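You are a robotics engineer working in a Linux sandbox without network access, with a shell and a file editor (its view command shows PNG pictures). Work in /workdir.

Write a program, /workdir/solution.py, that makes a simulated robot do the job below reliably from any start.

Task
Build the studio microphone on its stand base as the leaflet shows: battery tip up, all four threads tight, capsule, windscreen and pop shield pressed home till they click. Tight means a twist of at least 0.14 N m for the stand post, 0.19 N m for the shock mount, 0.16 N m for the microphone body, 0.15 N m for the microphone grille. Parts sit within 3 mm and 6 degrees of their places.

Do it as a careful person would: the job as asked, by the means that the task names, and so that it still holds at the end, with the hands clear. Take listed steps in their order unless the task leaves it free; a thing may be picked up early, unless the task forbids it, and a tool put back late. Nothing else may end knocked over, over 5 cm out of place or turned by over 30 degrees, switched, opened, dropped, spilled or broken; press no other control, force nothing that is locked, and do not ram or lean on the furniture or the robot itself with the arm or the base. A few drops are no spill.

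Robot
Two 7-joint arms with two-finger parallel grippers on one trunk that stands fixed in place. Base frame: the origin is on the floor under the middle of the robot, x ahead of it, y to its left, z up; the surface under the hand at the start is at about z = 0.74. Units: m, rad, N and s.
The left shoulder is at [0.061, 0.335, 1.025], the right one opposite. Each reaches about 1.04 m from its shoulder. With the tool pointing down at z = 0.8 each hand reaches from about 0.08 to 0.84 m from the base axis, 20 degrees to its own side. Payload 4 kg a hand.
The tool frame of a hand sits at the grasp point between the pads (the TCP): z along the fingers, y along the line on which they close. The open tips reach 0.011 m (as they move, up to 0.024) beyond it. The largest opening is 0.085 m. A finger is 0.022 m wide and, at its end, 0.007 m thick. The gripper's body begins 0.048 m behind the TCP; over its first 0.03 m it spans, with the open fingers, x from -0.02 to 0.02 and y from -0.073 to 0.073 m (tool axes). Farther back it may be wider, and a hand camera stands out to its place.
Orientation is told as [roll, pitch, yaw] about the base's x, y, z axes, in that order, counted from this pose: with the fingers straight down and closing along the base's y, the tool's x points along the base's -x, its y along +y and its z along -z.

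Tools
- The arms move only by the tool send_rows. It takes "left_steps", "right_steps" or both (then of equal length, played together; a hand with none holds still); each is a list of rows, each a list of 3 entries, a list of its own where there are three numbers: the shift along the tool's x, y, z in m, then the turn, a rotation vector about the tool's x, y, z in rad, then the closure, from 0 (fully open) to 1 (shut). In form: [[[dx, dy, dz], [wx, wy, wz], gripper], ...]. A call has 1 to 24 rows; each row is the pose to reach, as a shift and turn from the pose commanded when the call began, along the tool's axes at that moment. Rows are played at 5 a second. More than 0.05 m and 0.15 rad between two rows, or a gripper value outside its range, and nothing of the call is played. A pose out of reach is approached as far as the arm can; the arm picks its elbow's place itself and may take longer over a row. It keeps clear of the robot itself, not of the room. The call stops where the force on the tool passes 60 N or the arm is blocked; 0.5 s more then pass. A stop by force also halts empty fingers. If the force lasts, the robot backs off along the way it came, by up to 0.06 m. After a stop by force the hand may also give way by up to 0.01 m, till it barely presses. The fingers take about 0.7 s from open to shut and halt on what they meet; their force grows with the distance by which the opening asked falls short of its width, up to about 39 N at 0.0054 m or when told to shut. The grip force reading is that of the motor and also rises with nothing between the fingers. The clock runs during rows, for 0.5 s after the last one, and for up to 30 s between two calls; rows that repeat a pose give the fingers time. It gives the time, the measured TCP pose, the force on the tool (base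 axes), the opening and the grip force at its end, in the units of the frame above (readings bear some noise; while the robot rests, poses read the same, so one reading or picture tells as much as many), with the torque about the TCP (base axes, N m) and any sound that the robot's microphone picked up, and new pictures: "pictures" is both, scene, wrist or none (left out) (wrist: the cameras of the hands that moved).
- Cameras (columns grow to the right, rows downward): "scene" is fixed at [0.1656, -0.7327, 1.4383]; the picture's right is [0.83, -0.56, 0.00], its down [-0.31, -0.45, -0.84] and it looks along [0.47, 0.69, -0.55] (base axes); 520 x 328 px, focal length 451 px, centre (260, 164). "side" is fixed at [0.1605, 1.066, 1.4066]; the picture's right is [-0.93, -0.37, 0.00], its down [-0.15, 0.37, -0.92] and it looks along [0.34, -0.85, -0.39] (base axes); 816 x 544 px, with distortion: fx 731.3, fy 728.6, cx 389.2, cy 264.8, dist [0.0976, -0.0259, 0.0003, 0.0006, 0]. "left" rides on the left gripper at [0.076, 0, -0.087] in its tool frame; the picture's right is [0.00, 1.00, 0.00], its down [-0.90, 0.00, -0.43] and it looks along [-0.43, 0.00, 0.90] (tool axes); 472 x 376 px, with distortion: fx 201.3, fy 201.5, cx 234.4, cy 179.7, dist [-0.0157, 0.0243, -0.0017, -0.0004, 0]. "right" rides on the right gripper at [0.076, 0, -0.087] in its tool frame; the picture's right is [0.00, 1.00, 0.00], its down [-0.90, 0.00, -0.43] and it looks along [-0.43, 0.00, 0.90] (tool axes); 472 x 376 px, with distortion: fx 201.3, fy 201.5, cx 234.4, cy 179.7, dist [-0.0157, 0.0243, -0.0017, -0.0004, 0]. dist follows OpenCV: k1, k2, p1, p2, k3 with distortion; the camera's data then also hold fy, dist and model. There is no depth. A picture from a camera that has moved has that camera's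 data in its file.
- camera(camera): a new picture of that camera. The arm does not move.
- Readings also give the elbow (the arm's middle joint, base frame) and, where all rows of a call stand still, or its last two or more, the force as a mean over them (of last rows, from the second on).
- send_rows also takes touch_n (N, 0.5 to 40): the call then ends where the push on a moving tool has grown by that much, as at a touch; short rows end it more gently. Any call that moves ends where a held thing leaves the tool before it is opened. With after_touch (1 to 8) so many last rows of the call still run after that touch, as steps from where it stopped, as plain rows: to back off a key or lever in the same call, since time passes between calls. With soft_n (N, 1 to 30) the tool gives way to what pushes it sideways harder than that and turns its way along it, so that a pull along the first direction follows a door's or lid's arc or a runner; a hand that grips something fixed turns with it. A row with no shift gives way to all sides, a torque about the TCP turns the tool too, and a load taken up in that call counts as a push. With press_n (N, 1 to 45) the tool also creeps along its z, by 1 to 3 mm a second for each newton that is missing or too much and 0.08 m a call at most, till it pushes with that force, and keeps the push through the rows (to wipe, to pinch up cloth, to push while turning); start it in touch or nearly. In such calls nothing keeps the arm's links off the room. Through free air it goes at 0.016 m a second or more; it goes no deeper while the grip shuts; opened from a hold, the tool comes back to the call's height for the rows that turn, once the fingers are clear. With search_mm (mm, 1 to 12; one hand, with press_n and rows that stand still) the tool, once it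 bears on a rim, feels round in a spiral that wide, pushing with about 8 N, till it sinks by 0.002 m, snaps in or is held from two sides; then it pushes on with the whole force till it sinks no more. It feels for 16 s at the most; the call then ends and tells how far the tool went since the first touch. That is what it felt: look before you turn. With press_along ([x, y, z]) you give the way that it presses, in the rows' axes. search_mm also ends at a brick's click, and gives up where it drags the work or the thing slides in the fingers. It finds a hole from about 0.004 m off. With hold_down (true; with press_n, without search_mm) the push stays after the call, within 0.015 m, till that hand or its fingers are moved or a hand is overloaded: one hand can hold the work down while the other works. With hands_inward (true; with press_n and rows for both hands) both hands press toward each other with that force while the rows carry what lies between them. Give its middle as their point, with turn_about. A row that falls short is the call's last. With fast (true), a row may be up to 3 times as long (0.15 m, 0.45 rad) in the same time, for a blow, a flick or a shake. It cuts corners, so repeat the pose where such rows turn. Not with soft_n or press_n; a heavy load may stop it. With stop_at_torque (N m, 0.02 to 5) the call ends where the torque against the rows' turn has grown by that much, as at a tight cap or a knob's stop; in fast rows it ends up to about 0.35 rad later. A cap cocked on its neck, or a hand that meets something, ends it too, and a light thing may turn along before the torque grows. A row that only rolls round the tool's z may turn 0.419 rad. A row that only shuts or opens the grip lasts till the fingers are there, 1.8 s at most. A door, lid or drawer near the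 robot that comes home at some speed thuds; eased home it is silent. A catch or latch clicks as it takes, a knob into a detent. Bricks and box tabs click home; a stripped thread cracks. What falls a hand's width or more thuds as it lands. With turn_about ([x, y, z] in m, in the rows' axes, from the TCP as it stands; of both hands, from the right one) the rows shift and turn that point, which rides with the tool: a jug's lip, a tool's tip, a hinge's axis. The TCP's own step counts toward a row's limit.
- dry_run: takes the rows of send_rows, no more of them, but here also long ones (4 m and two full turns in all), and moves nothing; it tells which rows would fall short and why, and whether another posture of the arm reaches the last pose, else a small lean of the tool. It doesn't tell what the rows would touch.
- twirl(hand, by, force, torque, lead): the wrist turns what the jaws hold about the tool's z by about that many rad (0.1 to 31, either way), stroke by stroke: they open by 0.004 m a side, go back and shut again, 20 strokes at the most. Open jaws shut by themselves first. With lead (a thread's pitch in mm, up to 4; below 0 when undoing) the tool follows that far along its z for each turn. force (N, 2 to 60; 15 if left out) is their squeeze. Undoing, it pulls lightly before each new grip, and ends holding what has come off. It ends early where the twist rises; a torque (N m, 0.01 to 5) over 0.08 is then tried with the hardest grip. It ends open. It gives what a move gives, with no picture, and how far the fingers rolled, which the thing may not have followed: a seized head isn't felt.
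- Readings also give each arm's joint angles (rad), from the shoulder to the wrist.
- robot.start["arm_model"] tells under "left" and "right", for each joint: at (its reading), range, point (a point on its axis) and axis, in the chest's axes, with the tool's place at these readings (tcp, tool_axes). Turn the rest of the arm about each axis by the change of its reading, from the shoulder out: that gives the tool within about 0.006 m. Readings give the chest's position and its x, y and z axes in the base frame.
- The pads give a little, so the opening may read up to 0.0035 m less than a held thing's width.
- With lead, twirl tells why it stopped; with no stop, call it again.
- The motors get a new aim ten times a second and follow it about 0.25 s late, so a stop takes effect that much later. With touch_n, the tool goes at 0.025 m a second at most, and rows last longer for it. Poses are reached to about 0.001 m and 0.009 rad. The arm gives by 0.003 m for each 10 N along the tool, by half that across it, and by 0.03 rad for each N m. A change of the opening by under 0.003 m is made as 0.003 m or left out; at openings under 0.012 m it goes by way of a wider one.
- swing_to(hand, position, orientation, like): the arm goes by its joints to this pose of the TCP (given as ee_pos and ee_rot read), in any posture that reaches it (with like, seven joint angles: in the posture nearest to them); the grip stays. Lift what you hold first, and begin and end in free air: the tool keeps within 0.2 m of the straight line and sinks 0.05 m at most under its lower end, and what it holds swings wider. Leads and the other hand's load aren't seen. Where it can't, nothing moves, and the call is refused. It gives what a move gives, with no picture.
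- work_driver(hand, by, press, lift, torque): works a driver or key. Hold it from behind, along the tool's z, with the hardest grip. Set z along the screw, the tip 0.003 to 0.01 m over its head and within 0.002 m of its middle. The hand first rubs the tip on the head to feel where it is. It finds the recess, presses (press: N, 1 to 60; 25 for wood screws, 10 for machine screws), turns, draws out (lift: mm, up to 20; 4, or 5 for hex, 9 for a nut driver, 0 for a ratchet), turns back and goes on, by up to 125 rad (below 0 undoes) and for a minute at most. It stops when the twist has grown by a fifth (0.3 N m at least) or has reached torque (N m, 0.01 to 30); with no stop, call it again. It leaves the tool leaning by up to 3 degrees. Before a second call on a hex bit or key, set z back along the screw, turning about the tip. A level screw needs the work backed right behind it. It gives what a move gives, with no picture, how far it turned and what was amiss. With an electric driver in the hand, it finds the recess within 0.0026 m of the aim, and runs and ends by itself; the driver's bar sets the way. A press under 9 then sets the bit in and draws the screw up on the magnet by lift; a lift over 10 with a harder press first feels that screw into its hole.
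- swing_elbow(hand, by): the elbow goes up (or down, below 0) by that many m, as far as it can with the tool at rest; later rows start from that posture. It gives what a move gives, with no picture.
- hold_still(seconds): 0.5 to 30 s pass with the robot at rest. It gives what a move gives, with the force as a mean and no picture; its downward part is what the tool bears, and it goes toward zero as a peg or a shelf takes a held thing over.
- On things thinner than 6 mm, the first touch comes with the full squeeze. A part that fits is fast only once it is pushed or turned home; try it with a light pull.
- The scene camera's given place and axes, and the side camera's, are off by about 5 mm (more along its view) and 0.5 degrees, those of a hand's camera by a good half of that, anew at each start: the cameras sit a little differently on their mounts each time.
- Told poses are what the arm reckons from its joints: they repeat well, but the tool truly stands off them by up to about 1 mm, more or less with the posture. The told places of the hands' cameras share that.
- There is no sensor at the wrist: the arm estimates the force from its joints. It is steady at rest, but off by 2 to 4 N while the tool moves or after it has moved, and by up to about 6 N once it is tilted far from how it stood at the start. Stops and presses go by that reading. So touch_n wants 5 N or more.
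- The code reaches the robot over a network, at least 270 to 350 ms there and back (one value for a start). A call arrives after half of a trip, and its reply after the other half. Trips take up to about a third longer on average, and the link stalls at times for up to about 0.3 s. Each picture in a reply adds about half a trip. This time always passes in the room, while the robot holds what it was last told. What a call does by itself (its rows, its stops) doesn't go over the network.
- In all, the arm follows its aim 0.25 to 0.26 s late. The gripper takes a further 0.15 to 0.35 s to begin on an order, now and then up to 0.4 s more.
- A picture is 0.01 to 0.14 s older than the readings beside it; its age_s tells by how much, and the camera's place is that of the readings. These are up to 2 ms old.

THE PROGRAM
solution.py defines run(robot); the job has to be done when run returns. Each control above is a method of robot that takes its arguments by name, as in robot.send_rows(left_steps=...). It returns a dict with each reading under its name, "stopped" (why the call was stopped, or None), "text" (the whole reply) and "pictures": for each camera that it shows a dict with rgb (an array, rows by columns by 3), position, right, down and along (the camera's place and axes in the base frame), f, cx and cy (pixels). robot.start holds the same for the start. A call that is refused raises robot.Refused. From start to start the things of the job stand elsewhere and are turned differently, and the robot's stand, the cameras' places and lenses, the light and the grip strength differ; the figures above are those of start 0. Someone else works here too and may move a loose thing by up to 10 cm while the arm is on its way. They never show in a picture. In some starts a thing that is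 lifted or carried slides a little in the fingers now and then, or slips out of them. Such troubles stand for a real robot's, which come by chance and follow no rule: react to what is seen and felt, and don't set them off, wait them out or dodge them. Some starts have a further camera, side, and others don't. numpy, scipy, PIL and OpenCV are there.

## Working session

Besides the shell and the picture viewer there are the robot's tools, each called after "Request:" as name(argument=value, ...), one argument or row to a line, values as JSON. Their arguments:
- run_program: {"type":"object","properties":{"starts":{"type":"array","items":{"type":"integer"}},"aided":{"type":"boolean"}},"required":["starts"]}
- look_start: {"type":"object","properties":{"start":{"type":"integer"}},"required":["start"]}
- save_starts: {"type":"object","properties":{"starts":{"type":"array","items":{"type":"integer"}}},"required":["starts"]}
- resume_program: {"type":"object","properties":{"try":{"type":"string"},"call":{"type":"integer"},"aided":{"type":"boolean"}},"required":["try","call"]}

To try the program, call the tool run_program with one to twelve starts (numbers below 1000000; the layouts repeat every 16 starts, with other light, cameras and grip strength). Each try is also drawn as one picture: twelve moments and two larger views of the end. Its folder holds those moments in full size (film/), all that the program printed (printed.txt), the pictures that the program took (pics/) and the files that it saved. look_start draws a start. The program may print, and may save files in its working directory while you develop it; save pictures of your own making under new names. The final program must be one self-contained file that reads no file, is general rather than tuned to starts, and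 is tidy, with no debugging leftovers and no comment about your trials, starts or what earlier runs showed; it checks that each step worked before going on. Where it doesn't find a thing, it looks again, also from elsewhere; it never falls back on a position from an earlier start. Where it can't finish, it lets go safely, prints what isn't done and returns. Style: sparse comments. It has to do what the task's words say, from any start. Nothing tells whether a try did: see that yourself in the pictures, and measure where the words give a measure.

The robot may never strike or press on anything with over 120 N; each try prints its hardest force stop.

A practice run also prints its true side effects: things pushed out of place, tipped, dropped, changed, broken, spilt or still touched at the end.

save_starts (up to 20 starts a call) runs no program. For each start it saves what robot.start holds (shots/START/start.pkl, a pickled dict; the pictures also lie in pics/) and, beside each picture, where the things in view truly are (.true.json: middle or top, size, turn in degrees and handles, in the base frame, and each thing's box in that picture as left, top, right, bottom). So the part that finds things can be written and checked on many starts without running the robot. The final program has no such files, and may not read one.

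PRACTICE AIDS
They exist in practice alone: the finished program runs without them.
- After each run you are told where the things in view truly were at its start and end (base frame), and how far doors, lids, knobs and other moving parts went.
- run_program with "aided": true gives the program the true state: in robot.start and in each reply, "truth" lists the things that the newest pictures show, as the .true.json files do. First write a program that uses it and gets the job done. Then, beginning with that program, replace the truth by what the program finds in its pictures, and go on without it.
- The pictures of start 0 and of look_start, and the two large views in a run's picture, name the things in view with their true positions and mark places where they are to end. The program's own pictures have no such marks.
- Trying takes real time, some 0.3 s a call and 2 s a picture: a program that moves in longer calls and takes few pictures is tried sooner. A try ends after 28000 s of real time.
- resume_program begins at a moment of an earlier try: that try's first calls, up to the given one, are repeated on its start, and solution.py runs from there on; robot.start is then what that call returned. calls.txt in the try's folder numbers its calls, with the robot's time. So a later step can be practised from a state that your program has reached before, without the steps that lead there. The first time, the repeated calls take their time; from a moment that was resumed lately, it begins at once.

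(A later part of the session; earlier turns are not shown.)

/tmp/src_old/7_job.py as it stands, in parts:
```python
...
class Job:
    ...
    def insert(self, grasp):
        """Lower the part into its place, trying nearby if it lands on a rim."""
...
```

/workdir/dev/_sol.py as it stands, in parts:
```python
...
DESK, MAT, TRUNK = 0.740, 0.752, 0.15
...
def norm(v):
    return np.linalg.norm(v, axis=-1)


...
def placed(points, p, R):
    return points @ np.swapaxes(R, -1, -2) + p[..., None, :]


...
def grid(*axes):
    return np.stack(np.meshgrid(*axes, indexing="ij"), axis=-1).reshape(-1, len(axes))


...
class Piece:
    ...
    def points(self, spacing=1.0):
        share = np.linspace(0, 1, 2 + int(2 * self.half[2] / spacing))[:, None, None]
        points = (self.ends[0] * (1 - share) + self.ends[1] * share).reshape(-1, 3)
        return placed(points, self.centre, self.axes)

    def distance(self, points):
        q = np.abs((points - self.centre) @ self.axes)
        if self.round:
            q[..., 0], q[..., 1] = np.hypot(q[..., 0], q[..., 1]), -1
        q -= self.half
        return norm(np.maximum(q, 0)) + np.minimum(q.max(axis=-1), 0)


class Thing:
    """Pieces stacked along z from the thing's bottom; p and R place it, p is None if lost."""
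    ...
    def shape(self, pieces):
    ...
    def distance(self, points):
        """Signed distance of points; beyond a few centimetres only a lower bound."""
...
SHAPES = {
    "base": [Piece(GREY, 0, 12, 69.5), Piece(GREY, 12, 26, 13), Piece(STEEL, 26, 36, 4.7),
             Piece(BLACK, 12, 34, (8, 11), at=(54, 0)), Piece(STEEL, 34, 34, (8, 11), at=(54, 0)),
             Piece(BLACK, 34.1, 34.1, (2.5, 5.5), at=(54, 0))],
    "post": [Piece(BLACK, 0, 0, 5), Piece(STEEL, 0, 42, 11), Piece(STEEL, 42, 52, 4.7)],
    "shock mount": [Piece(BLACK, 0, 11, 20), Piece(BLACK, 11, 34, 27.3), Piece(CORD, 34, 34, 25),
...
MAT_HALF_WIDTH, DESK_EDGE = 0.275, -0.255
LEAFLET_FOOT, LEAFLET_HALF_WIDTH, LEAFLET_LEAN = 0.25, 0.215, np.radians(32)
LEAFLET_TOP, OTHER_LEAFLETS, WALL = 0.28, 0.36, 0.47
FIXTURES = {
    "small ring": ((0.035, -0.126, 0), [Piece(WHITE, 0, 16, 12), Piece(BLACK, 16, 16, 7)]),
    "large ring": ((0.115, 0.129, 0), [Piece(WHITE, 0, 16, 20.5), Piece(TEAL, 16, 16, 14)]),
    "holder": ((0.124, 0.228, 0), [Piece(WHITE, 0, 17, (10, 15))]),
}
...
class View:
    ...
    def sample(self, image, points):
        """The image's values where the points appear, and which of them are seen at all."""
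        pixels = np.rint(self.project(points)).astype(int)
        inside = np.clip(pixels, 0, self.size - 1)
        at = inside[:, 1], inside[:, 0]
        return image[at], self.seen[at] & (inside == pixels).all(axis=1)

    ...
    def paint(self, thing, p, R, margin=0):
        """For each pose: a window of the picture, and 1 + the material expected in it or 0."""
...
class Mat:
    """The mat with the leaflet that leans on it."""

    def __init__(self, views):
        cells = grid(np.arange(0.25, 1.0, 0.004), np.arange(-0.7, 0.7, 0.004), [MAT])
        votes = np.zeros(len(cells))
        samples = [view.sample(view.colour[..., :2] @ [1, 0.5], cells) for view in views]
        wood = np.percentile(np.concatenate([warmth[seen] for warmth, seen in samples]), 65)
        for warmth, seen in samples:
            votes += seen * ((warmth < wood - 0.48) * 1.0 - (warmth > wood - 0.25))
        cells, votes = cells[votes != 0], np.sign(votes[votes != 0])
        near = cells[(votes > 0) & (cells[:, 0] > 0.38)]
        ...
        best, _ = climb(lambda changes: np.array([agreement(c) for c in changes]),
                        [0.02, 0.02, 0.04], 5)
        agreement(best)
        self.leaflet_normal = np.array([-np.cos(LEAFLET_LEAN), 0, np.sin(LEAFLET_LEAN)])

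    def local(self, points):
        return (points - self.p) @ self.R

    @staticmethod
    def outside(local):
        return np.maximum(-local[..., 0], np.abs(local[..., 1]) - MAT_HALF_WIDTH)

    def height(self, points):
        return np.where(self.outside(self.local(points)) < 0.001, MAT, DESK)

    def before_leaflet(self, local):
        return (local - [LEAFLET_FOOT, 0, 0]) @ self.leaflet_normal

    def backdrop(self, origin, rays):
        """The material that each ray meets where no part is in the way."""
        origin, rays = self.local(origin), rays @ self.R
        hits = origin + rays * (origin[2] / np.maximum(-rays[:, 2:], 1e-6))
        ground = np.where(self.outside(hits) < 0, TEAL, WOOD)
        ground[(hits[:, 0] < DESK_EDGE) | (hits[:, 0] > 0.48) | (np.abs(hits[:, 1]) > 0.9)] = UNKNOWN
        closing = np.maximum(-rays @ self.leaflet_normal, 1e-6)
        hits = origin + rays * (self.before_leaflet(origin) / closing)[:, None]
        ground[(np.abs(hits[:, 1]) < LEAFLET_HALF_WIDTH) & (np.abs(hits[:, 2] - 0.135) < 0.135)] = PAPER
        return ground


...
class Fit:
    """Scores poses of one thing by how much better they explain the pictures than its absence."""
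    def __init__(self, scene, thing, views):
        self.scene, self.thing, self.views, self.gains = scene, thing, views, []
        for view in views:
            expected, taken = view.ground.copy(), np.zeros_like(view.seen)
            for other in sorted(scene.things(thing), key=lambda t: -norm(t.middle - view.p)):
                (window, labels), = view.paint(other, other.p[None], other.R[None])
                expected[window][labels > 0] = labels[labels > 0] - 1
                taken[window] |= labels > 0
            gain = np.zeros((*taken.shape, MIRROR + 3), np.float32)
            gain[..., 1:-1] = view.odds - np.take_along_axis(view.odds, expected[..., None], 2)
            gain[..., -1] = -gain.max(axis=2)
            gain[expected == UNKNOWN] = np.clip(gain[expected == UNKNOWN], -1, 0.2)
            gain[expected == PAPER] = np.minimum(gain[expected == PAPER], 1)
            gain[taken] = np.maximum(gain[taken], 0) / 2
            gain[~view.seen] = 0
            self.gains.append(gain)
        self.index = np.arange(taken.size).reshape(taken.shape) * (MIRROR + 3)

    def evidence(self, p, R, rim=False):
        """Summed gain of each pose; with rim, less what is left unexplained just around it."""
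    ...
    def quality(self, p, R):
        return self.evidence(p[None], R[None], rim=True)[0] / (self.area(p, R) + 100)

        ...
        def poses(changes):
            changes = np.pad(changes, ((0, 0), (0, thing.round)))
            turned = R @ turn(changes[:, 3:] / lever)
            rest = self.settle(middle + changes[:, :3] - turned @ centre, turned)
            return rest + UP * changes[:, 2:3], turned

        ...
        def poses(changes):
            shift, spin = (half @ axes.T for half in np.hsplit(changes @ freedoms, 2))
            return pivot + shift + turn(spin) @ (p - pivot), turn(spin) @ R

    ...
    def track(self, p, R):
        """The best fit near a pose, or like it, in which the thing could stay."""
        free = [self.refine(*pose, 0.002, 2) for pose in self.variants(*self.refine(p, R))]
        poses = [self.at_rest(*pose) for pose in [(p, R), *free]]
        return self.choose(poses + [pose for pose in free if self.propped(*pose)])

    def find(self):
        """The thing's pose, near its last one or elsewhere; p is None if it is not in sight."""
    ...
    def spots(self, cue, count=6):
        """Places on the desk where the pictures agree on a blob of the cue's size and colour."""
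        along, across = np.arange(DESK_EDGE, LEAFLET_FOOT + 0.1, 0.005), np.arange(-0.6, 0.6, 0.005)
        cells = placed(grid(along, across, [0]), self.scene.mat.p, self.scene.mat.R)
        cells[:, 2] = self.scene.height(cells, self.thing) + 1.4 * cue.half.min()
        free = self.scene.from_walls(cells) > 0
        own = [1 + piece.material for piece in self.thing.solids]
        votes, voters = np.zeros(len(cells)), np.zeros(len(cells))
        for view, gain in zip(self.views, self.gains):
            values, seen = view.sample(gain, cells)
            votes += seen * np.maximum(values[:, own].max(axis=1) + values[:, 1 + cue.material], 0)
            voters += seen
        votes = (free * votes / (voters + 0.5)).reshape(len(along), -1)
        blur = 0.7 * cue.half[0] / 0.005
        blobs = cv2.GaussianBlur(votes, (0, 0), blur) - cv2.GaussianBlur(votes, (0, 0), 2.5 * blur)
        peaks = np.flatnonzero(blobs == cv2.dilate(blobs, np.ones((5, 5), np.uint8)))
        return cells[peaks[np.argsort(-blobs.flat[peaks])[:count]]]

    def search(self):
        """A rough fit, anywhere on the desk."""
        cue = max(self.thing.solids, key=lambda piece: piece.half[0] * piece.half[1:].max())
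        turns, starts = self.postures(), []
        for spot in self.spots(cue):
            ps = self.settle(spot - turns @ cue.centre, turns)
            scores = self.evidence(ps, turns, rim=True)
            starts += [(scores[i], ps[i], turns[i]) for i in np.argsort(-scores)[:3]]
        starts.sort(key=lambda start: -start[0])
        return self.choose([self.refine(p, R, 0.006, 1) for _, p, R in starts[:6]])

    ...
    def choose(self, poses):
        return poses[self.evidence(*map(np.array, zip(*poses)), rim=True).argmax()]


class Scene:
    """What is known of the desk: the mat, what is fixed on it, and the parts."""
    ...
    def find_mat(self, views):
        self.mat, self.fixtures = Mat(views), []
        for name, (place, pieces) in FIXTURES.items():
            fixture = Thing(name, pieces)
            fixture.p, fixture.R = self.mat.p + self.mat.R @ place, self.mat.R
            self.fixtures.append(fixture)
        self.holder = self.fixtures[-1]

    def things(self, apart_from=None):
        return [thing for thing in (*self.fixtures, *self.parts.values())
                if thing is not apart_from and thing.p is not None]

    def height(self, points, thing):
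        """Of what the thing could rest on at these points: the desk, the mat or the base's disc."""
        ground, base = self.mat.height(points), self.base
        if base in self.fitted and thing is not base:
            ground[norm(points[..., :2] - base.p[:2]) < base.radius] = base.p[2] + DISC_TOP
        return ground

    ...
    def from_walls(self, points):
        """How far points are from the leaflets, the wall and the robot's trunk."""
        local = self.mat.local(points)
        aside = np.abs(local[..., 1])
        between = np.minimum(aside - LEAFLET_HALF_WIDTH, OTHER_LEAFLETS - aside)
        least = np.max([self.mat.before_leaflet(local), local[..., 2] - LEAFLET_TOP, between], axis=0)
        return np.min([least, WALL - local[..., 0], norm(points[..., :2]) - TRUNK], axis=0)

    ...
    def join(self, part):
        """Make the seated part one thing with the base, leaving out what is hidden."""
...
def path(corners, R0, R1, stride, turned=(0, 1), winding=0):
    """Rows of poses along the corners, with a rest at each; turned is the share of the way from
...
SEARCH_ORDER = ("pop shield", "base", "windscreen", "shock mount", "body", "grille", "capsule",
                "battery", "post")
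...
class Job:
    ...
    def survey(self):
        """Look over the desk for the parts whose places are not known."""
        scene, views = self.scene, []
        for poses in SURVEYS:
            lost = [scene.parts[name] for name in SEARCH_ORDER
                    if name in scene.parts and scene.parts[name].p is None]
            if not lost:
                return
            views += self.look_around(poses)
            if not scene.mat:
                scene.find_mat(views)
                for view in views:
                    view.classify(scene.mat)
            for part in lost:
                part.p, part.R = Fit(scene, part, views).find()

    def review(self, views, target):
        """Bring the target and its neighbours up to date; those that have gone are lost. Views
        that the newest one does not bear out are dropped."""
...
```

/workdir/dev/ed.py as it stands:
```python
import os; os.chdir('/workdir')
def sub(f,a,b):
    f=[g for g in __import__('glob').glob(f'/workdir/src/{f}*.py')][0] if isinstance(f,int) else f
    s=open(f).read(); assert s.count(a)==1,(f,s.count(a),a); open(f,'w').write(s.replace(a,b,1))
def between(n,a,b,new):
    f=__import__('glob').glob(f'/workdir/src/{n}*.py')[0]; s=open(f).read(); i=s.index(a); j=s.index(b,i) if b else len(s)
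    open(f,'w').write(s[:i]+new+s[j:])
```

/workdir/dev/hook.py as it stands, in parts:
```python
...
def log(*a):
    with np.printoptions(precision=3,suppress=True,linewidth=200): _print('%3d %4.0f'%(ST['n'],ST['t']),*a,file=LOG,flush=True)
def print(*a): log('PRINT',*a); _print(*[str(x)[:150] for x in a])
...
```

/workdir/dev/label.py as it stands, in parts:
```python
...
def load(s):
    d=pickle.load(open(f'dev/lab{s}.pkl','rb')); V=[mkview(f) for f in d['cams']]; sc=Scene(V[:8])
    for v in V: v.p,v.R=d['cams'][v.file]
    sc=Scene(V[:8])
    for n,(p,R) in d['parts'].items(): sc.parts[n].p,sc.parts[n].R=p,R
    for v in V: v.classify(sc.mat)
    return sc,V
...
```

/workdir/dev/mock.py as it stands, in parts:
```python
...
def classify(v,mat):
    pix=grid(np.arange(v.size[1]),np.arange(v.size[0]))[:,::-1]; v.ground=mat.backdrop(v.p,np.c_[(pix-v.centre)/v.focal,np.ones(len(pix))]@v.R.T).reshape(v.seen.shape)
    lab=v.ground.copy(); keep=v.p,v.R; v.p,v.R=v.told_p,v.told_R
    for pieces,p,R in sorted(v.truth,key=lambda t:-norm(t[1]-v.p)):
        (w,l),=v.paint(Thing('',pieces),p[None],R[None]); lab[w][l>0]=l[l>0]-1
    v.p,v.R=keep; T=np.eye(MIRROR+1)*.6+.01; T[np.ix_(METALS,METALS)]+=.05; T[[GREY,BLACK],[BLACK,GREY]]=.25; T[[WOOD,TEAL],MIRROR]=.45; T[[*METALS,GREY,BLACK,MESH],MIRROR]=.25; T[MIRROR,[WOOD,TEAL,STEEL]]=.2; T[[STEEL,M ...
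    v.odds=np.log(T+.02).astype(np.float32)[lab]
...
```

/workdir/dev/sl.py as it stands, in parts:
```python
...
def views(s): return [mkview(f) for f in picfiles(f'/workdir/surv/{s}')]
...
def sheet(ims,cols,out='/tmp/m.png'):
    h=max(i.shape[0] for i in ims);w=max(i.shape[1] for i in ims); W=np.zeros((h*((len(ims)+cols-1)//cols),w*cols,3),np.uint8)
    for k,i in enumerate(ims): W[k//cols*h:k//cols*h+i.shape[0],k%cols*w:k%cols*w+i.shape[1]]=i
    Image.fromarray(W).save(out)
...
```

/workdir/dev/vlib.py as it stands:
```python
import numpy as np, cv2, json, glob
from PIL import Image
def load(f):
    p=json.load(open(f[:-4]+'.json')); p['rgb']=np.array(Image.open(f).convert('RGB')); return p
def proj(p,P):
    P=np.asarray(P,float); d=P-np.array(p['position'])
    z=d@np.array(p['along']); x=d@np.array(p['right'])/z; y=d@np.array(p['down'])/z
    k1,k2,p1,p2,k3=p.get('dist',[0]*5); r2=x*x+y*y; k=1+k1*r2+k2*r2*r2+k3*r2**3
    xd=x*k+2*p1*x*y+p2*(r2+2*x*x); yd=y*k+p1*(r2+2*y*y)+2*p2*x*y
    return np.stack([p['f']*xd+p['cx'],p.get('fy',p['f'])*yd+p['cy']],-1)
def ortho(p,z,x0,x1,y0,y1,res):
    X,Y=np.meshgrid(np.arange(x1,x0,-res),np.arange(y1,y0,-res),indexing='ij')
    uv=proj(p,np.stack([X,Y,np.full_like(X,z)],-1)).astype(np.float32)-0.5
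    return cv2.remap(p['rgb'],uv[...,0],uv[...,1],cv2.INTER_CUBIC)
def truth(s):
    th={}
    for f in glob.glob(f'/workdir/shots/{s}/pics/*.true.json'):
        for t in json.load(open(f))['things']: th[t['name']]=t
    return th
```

```bash
cd /workdir; sed -n 122,137p runs/027_start13/log.txt | cut -c1-220; sed -n 128,145p runs/027_start10/log.txt | cut -c1-200;  grep -h -A1 "== step pop" runs/027_*/log.txt | grep -v step; grep -h "feel_in\|pick pop" runs/027_*/log.txt | cut -c1-100
```

```text
474 1545 == step pop shield
479 1558 tower at (387.2 -23.6 758.0) tilt 0 err (1.2 1.4 0.0) dtilt 0 dyaw 1.5
481 1563 review 1 pop shield at (645.1 127.8 861.0) tilt 1 err (8.1 -3.2 -0.0) dtilt -3 q 1.6 
483 1566 review 2 pop shield at (640.3 131.6 860.8) tilt 3 err (3.3 0.6 -0.2) dtilt -1 q 1.4 
484 1569 pick pop shield r F a45 lean 48 m12 cost 1.3
495 1597 hold  (-2.0 14.0 11.2) dtilt -11
499 1605     touch at +31.0 F [-2.8 -3.1 -1.4]
500 1612     send_rows ['the right tool went since the first touch: [-0.0024, 0.006, -0.0187]', 'stopped in row 2 (right hand): it sank and bears again, or is held from two sides; the commanded pose is now the measured o
500 1612     press 9 (403.6 -76.8 817.6) [-3.1 -4.1 -1.8]
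500 1612 feel_in True (-6.5 -0.3 8.1)
501 1615     press 30 (403.9 -77.3 817.3) [-5.  -9.5 30.3]
507 1626     touch at +19.2 F [-3.3 -0.6 -3.2]
508 1645     send_rows ['the right tool went since the first touch: [0.0022, 0.001, 0.0001]']
508 1645     press 9 (404.9 -74.9 818.1) [-4.  -6.   4.8]
508 1645 feel_in True (-3.9 1.5 8.6)
509 1647     press 30 (405.2 -75.3 817.9) [-6.3 -9.6 30.6]
491 1555 PRINT the windscreen slipped out of the fingers
494 1561 == step windscreen
494 1561 survey for: ['windscreen']
518 1618 tower at (328.0 -44.0 758.0) tilt 0 err (0.0 0.0 0.0) dtilt 0 dyaw 1.3
520 1623 review 1 windscreen at (566.0 -178.5 779.5) tilt 0 err (-2.0 0.5 0.5) dtilt 0 q 3.7 
522 1627 review 2 windscreen at (566.7 -178.7 779.5) tilt 0 err (-1.3 0.3 0.5) dtilt 0 q 3.6 
523 1631 pick windscreen r F a0 lean 0 m12 cost 0.0
529 1641     gap 52.4 F [ 0.8 -0.5  3.1]
532 1649     gap 52.4 F [ 1.4 -0.7  2.1]
533 1650     send_rows ['stopped in row 2 (right hand): the held thing left the tool; the commanded pose is now the measured one']
537 1657 hold  (-0.3 -1.1 9.3) dtilt 0
539 1663     touch at +45.5 F [ 0.5 -1.6  2.4]
545 1676     send_rows ['heard: snap']
545 1676     touch at +7.4 F [ 0.9 -1.7  0.1]
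547 1679 felt (0.4)
547 1679 == step pop shield
552 1692 tower at (328.0 -44.0 758.0) tilt 0 err (0.0 0.0 0.0) dtilt 0 dyaw 2.8
554 1697 review 1 pop shield at (572.9 210.8 861.0) tilt 1 err (6.9 -2.2 -0.0) dtilt -3 q 1.3 
488 1567 tower at (444.0 -45.6 758.0) tilt 0 err (-1.0 -0.6 0.0) dtilt 0 dyaw 1.7
--
552 1692 tower at (328.0 -44.0 758.0) tilt 0 err (0.0 0.0 0.0) dtilt 0 dyaw 2.8
--
464 1492 tower at (390.4 -44.0 758.0) tilt 0 err (0.4 0.0 0.0) dtilt 0 dyaw -1.4
--
618 1895     send_rows ['stops so far: 1']
--
479 1558 tower at (387.2 -23.6 758.0) tilt 0 err (1.2 1.4 0.0) dtilt 0 dyaw 1.5
--
560 1793 tower at (387.2 -23.8 758.0) tilt 0 err (1.2 1.2 0.0) dtilt 0 dyaw 1.6
--
702 2141     send_rows ['stops so far: 1']
--
467 1524 tower at (432.8 41.2 758.0) tilt 0 err (-0.2 -0.8 0.0) dtilt 0 dyaw -0.2
--
508 1669 tower at (430.7 -38.1 758.0) tilt 0 err (0.7 -0.1 0.0) dtilt 0 dyaw 0.9
--
467 1573 tower at (321.3 6.3 758.0) tilt 0 err (-0.7 1.3 0.0) dtilt 0 dyaw -1.5
--
503 1631 tower at (446.0 -46.0 758.0) tilt 0 err (1.0 1.0 0.0) dtilt 0 dyaw -1.0
--
477 1567 tower at (324.8 -51.3 758.0) tilt 0 err (0.8 -1.3 0.0) dtilt 0 dyaw -1.8
494 1584 pick pop shield r F a55 lean 54 m12 cost 1.3
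512 1629 feel_in True (-0.3 -0.7 6.1)
557 1703 pick pop shield r F a45 lean 46 m12 cost 1.4
575 1748 feel_in True (-0.7 -2.2 2.3)
470 1510 pick pop shield r F a45 lean 48 m12 cost 1.6
487 1552 feel_in True (-0.3 1.2 0.7)
627 1917 pick pop shield r F a55 lean 55 m12 cost 1.4
645 1964 feel_in True (-1.3 1.3 3.9)
484 1569 pick pop shield r F a45 lean 48 m12 cost 1.3
500 1612 feel_in True (-6.5 -0.3 8.1)
508 1645 feel_in True (-3.9 1.5 8.6)
516 1674 feel_in False (-2.5 -1.9 19.2)
523 1694 feel_in False (0.4 -5.6 16.6)
530 1710 feel_in False (1.9 4.0 21.9)
537 1726 feel_in True (-2.9 -0.5 11.3)
545 1746 feel_in False (-5.3 0.3 22.7)
552 1774 feel_in False (-3.2 -3.2 21.8)
566 1811 pick pop shield r F a45 lean 48 m12 cost 1.3
583 1853 feel_in True (0.2 -2.1 -0.2)
711 2162 pick pop shield r F a45 lean 48 m12 cost 1.6
727 2206 feel_in True (-0.9 1.9 5.2)
474 1541 pick pop shield r F a62 lean 65 m12 cost 2.1
488 1580 feel_in True (-2.8 1.8 11.5)
513 1680 pick pop shield r F a45 lean 48 m12 cost 1.3
530 1725 feel_in True (-3.7 -1.6 0.9)
473 1592 pick pop shield r F a45 lean 45 m12 cost 1.3
490 1638 feel_in True (1.4 3.1 2.9)
509 1649 pick pop shield r F a45 lean 48 m12 cost 1.4
523 1688 feel_in True (-2.1 -0.1 1.3)
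483 1586 pick pop shield r F a45 lean 47 m12 cost 2.0
498 1630 feel_in True (-3.5 2.3 0.2)
```

```bash
cd /workdir; cat dev/t2.py; ls shots/0 shots/0/pics; python3 - <<'E'
import json,glob
for s in (0,4,7):
    seen={}
    for f in glob.glob(f'shots/{s}/pics/*.true.json'):
        d=json.load(open(f))
        for t in (d if isinstance(d,list) else d.get('things',d)):
            seen[t['name']]=t
    print(s,[(n,t.get('centre') or t.get('top'),t.get('size')) for n,t in seen.items()])
E
```

```text
from sl import *
ORDER=['pop shield','base','windscreen','shock mount','body','grille','capsule','battery','post']
def survey(s,V=None):
    V=V or views(s); sc=Scene(); sc.find_mat(V); Q={}
    for v in V: v.classify(sc.mat)
    for n in ORDER:
        t=sc.parts[n]; f=Fit(sc,t,V); t.p,t.R=f.find()
        if t.p is None: t.p,t.R=f.search()
        Q[n]=f.quality(t.p,t.R)
    return sc,V,Q
def job(s):
    cv2.setNumThreads(1)
    t0=time.time(); sc,V,Q=survey(s); T=vlib.truth(s); o=[]
    for n in ORDER:
        t=sc.parts[n]; tr=T[FULL[n]]; e=(t.middle-tr['centre'])*1e3; tilt=np.degrees(angle_between(t.axis,UP))
        o.append('%4.0f%s%4.0f %.1f'%(norm(e),'*' if norm(e)>5 or abs(tilt-tr['tilt'])>10 else ' ',tilt-tr['tilt'],Q[n]))
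    pickle.dump({n:(t.p,t.R) for n,t in sc.parts.items()},open(f'dev/fit{s}.pkl','wb'))
    return '%2d %2.0fs '%(s,time.time()-t0)+'|'.join(o)
if __name__=='__main__':
    import multiprocessing as mp
    print('       '+'|'.join('%13s'%n for n in ORDER))
    with mp.Pool(2) as P:
        for l in P.imap(job,[int(a) for a in sys.argv[1:]] or range(16)): print(l,flush=True)
shots/0:
pics
start.pkl

shots/0/pics:
000_left.json
000_left.png
000_left.true.json
000_right.json
000_right.png
000_right.true.json
000_scene.json
000_scene.png
000_scene.true.json
000_side.json
000_side.png
000_side.true.json
0 [('stand base', [0.546, 0.045, 0.766], [0.14, 0.14, 0.036]), ('microphone battery', [0.737, 0.115, 0.777], [0.014, 0.014, 0.05]), ('stand post', [0.628, -0.08, 0.763], [0.022, 0.022, 0.052]), ('shock mount', [0.741, -0.021, 0.769], [0.055, 0.055, 0.034]), ('microphone body', [0.74, 0.228, 0.774], [0.044, 0.044, 0.078]), ('microphone capsule', [0.745, -0.155, 0.765], [0.027, 0.027, 0.034]), ('microphone grille', [0.776, -0.377, 0.762], [0.043, 0.043, 0.056]), ('foam windscreen', [0.643, -0.208, 0.779], [0.057, 0.057, 0.055]), ('pop shield', [0.687, 0.265, 0.861], [0.08, 0.012, 0.218])]
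4 [('stand base', [0.507, 0.076, 0.768], [0.14, 0.14, 0.036]), ('microphone battery', [0.665, 0.13, 0.777], [0.014, 0.014, 0.05]), ('stand post', [0.692, 0.286, 0.763], [0.022, 0.022, 0.052]), ('shock mount', [0.535, 0.274, 0.769], [0.055, 0.055, 0.034]), ('microphone body', [0.662, 0.058, 0.774], [0.044, 0.044, 0.078]), ('microphone capsule', [0.543, -0.181, 0.765], [0.027, 0.027, 0.034]), ('microphone grille', [0.689, -0.14, 0.774], [0.043, 0.043, 0.056]), ('foam windscreen', [0.664, -0.025, 0.779], [0.057, 0.057, 0.055]), ('pop shield', [0.642, 0.299, 0.861], [0.08, 0.012, 0.218])]
7 [('stand base', [0.579, -0.103, 0.768], [0.14, 0.14, 0.036]), ('microphone battery', [0.753, 0.016, 0.777], [0.014, 0.014, 0.05]), ('stand post', [0.629, -0.262, 0.763], [0.022, 0.022, 0.052]), ('shock mount', [0.584, 0.136, 0.769], [0.055, 0.055, 0.034]), ('microphone body', [0.768, -0.178, 0.774], [0.044, 0.044, 0.078]), ('microphone capsule', [0.793, -0.053, 0.765], [0.027, 0.027, 0.034]), ('microphone grille', [0.494, -0.459, 0.762], [0.043, 0.043, 0.056]), ('foam windscreen', [0.751, -0.321, 0.779], [0.057, 0.057, 0.055]), ('pop shield', [0.695, 0.119, 0.861], [0.08, 0.012, 0.218]), ('tuner box', [0.483, -0.578, 0.749], [0.07, 0.048, 0.018]), ('plectrum tin', [0.378, -0.58, 0.748], [0.06, 0.045, 0.016])]
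```

```bash
cd /workdir; export OMP_NUM_THREADS=1 OPENBLAS_NUM_THREADS=1; cat > dev/t7.py <<'E'
from sl import *
ims=[]
for s in range(int(sys.argv[1]),int(sys.argv[2])):
    V=views(s); m=Mat(V)
    al,ac=np.arange(.45,-.3,-.003),np.arange(.75,-.75,-.003)
    cells=placed(grid(al,ac,[0]),m.p,m.R); cells[:,2]=m.height(cells)
    best=np.full(len(cells),9.); out=np.zeros((len(cells),3),np.uint8)
    for v in V:
        val,seen=v.sample(v.rgb,cells); d=norm(cells-v.p); k=seen&(d<best); best[k]=d[k]; out[k]=val[k]
    im=out.reshape(len(al),len(ac),3).copy()
    for w in(.4,-.4): im[::6,int((.75-w)/.003)]=(255,0,0)
    ims.append(im)
sheet(ims,3)
E
python3 dev/t7.py 0 9
```

```text
(no output)
```

View /tmp/m.png

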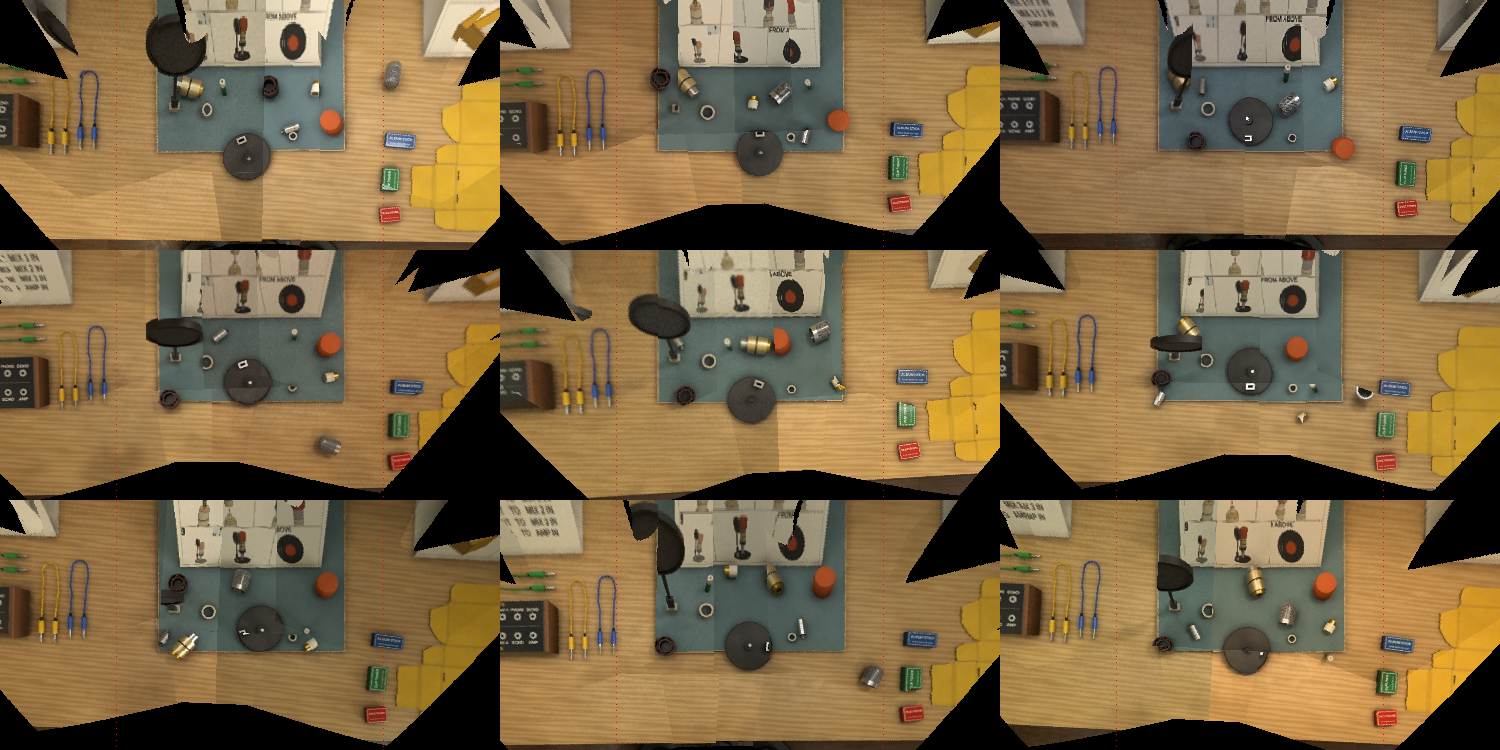

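```bash
cd /workdir; export OMP_NUM_THREADS=1 OPENBLAS_NUM_THREADS=1; cat > dev/t8.py <<'E'
from sl import *
import copy
def job(s):
    cv2.setNumThreads(1)
    V=views(s); sc=Scene(); sc.find_mat(V)
    for v in V: v.classify(sc.mat)
    for n,(p,R) in pickle.load(open(f'dev/fit{s}.pkl','rb')).items(): sc.parts[n].p,sc.parts[n].R=p,R
    if CL:
        sc.find_clutter(V)
        for v in V: v.ground=v.ground; v.classify(sc.mat)
    o=[]
    for n in SEARCH_ORDER[1:]:
        t=sc.parts[n]; f=Fit(sc,t,V); real=f.evidence(t.p[None],t.R[None],True)[0]
        g=Thing(n,SHAPES[n]); f=Fit(sc,g,V); p,R=f.track(*f.search()); loc=sc.mat.local(p)
        o.append('%4.1f %3.0f%% %5.2f'%(f.quality(p,R),100*f.evidence(p[None],R[None],True)[0]/real,loc[1]))
    return '%2d '%s+'|'.join(o)
CL=int(sys.argv[1])
if __name__=='__main__':
    print('   '+'|'.join('%15s'%n for n in SEARCH_ORDER[1:]))
    for s in [int(a) for a in sys.argv[2:]] or range(16): print(job(s),flush=True)
E
timeout 550 python3 dev/t8.py 0 0 1 2 3 4 5 6 7; cat /tmp/mock1.txt
```

```text
              base|     windscreen|    shock mount|           body|         grille|        capsule|        battery|           post
 0 -0.6  -0% -0.33|-0.5  -5% -0.41| 0.3  12% -0.40| 1.4  54% -0.51| 0.3  26% -0.40|-0.3  -4%  0.56|-0.4 -12%  0.18| 0.4   8%  0.20
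 1  0.0   0% -0.47|-0.6  -4% -0.43| 0.5   9% -0.43| 1.3  17% -0.51| 2.3  12% -0.48| 0.2   4%  0.57|-0.7 -17% -0.41| 1.0  29% -0.45
 2  1.3   4%  0.69|-0.4  -2% -0.45| 0.6   5% -0.44| 1.3  60% -0.54| 0.5   7% -0.44| 0.4  16% -0.55| 0.5   4%  0.60| 0.4  42% -0.12
 3 -0.9  -2% -0.57|-0.4  -2% -0.43| 1.4  40%  0.64| 0.5   9% -0.43| 0.6  26% -0.41| 0.7   8% -0.53|-0.8 -13% -0.41| 0.1   2% -0.50
 4  1.3   4%  0.72|-0.7  -4%  0.64| 1.0  23% -0.47| 1.5  28% -0.56| 0.9  17% -0.55|-0.2  -4% -0.57| 0.2   7% -0.45| 0.0   0% -0.44
 5 -0.8  -0%  0.48|-0.5  -4% -0.40| 0.7  18% -0.40| 1.4  37% -0.59| 0.6  39% -0.38| 0.5  24% -0.57| 0.1   9% -0.38|-0.1  -4%  0.56
 6 -0.1  -2% -0.03|-0.7  -7% -0.36| 0.6   8% -0.36| 1.3  19% -0.54| 0.5   7% -0.36|-0.2  -3% -0.45|-0.4  -5% -0.35| 0.2  11%  0.02
 7  0.8   3%  0.67|-0.5  -6% -0.45| 1.0   6% -0.46| 1.0  14% -0.54| 0.6   9% -0.45| 0.8  21% -0.57| 0.4  11% -0.45|-0.1  -1% -0.46
```

```bash
cd /workdir; export OMP_NUM_THREADS=1 OPENBLAS_NUM_THREADS=1; cp -r src /tmp/src_027; python3 - <<'E'
import sys; sys.path.insert(0,'dev')
from ed import *
sub(1,'''LEAFLET_TOP, OTHER_LEAFLETS, WALL = 0.28, 0.36, 0.47
''','''LEAFLET_TOP, OTHER_LEAFLETS, WALL = 0.28, 0.36, 0.47
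BESIDE_MAT, CLUTTER_TOP = 0.33, 0.01
CELL = 0.005
DESK_CELLS = np.arange(DESK_EDGE, 0.36, CELL), np.arange(-0.65, 0.65, CELL)
''')
sub(3,'''    """The mat with the leaflet that leans on it."""

''','''    """The mat, with the leaflet that leans on it and the clutter beside it."""

    clutter = None

''')
sub(3,'''    @staticmethod
    def outside(local):''','''    def cells(self):
        return placed(grid(*DESK_CELLS, [0]), self.p, self.R)

    def from_clutter(self, local):
        if self.clutter is None:
            return np.ones(local.shape[:-1])
        row, column = (np.clip(np.rint((local[..., i] - cells[0]) / CELL), 0, len(cells) - 1).astype(int)
                       for i, cells in enumerate(DESK_CELLS))
        return np.maximum(self.clutter[row, column], local[..., 2] - CLUTTER_TOP)

    @staticmethod
    def outside(local):''')
sub(3,'''        ground[(hits[:, 0] < DESK_EDGE) | (hits[:, 0] > 0.48) | (np.abs(hits[:, 1]) > 0.9)] = UNKNOWN
''','''        ground[(hits[:, 0] < DESK_EDGE) | (hits[:, 0] > WALL) | (np.abs(hits[:, 1]) > 0.65)] = UNKNOWN
        ground[self.from_clutter(hits) < 0.012] = UNKNOWN
''')
sub(4,'''            expected, taken = view.ground.copy(), np.zeros_like(view.seen)
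            for other in sorted(scene.things(thing), key=lambda t: -norm(t.middle - view.p)):
                (window, labels), = view.paint(other, other.p[None], other.R[None])
                expected[window][labels > 0] = labels[labels > 0] - 1
                taken[window] |= labels > 0
''','''            expected, taken = scene.expected(view, thing)
''')
sub(4,'''        along, across = np.arange(DESK_EDGE, LEAFLET_FOOT + 0.1, 0.005), np.arange(-0.6, 0.6, 0.005)
        cells = placed(grid(along, across, [0]), self.scene.mat.p, self.scene.mat.R)
''','''        cells = self.scene.mat.cells()
''')
sub(4,'''        votes = (free * votes / (voters + 0.5)).reshape(len(along), -1)
        blur = 0.7 * cue.half[0] / 0.005
''','''        votes = (free * self.odds(cells) * votes / (voters + 0.5)).reshape(len(DESK_CELLS[0]), -1)
        blur = 0.7 * cue.half[0] / CELL
''')
sub(4,'''            scores = self.evidence(ps, turns, rim=True)
''','''            scores = self.evidence(ps, turns, rim=True) * self.odds(ps)
''')
sub(4,'''        return poses[self.evidence(*map(np.array, zip(*poses)), rim=True).argmax()]
''','''        ps, Rs = map(np.array, zip(*poses))
        return poses[np.argmax(self.evidence(ps, Rs, rim=True) * self.odds(ps))]

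    def odds(self, points):
        """Well beside the mat, what looks like a part is more often something else."""
        return np.interp(np.abs(self.scene.mat.local(points)[:, 1]), [BESIDE_MAT, 0.55], [1, 0.3])
''')
sub(4,'''    def height(self, points, thing):''','''    def expected(self, view, apart_from=None):
        """The material that each pixel should show, and where that is a thing's."""
        expected, taken = view.ground.copy(), np.zeros_like(view.seen)
        for thing in sorted(self.things(apart_from), key=lambda t: -norm(t.middle - view.p)):
            (window, labels), = view.paint(thing, thing.p[None], thing.R[None])
            expected[window][labels > 0] = labels[labels > 0] - 1
            taken[window] |= labels > 0
        return expected, taken

    def map_clutter(self, views):
        """Note how far each cell is from what lies beside the mat and is no part."""
        cells = self.mat.cells()
        votes = np.zeros(len(cells))
        for view in views:
            strange = np.sign(np.log(0.3) - view.odds[..., WOOD]) * (self.expected(view)[0] == WOOD)
            values, seen = view.sample(strange, cells)
            votes += seen * values
        near_part = np.min([part.distance(cells) for part in self.things()], axis=0) < 0.012
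        free = (votes <= 0) | near_part | (np.abs(self.mat.local(cells)[:, 1]) < BESIDE_MAT)
        free = free.reshape(len(DESK_CELLS[0]), -1).astype(np.uint8)
        self.mat.clutter = CELL * cv2.distanceTransform(free, cv2.DIST_L2, 5)

    def height(self, points, thing):''')
sub(4,'''        """How far points are from the leaflets, the wall and the robot's trunk."""''','''        """How far points are from the leaflets, the wall, the clutter and the robot's trunk."""''')
sub(4,'''        return np.min([least, WALL - local[..., 0], norm(points[..., :2]) - TRUNK], axis=0)''','''        return np.min([least, WALL - local[..., 0], self.mat.from_clutter(local),
                       norm(points[..., :2]) - TRUNK], axis=0)''')
sub(7,'''                part.p, part.R = Fit(scene, part, views).find()
''','''                part.p, part.R = Fit(scene, part, views).find()
            if scene.mat.clutter is None and all(part.p is not None for part in lost):
                scene.map_clutter(views)
''')
sub('dev/t8.py','sc.find_clutter(V)','sc.map_clutter(V)')
E
cat > dev/t7.py <<'E'
from sl import *
ims=[]
for s in range(int(sys.argv[1]),int(sys.argv[2])):
    V=views(s); sc=Scene(); sc.find_mat(V); m=sc.mat
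    for v in V: v.classify(m)
    for n,(p,R) in pickle.load(open(f'dev/fit{s}.pkl','rb')).items(): sc.parts[n].p,sc.parts[n].R=p,R
    sc.map_clutter(V)
    al,ac=np.arange(.45,-.3,-.003),np.arange(.75,-.75,-.003)
    loc=grid(al,ac,[0]); cells=placed(loc,m.p,m.R); cells[:,2]=m.height(cells)
    best=np.full(len(cells),9.); out=np.zeros((len(cells),3),np.uint8)
    for v in V:
        val,seen=v.sample(v.rgb,cells); d=norm(cells-v.p); k=seen&(d<best); best[k]=d[k]; out[k]=val[k]
    k=m.from_clutter(loc)<=0; out[k]=out[k]//2+np.uint8([127,0,127])
    ims.append(out.reshape(len(al),len(ac),3))
sheet(ims,3)
E
python3 dev/t7.py 0 15
```

```text
(no output)
```

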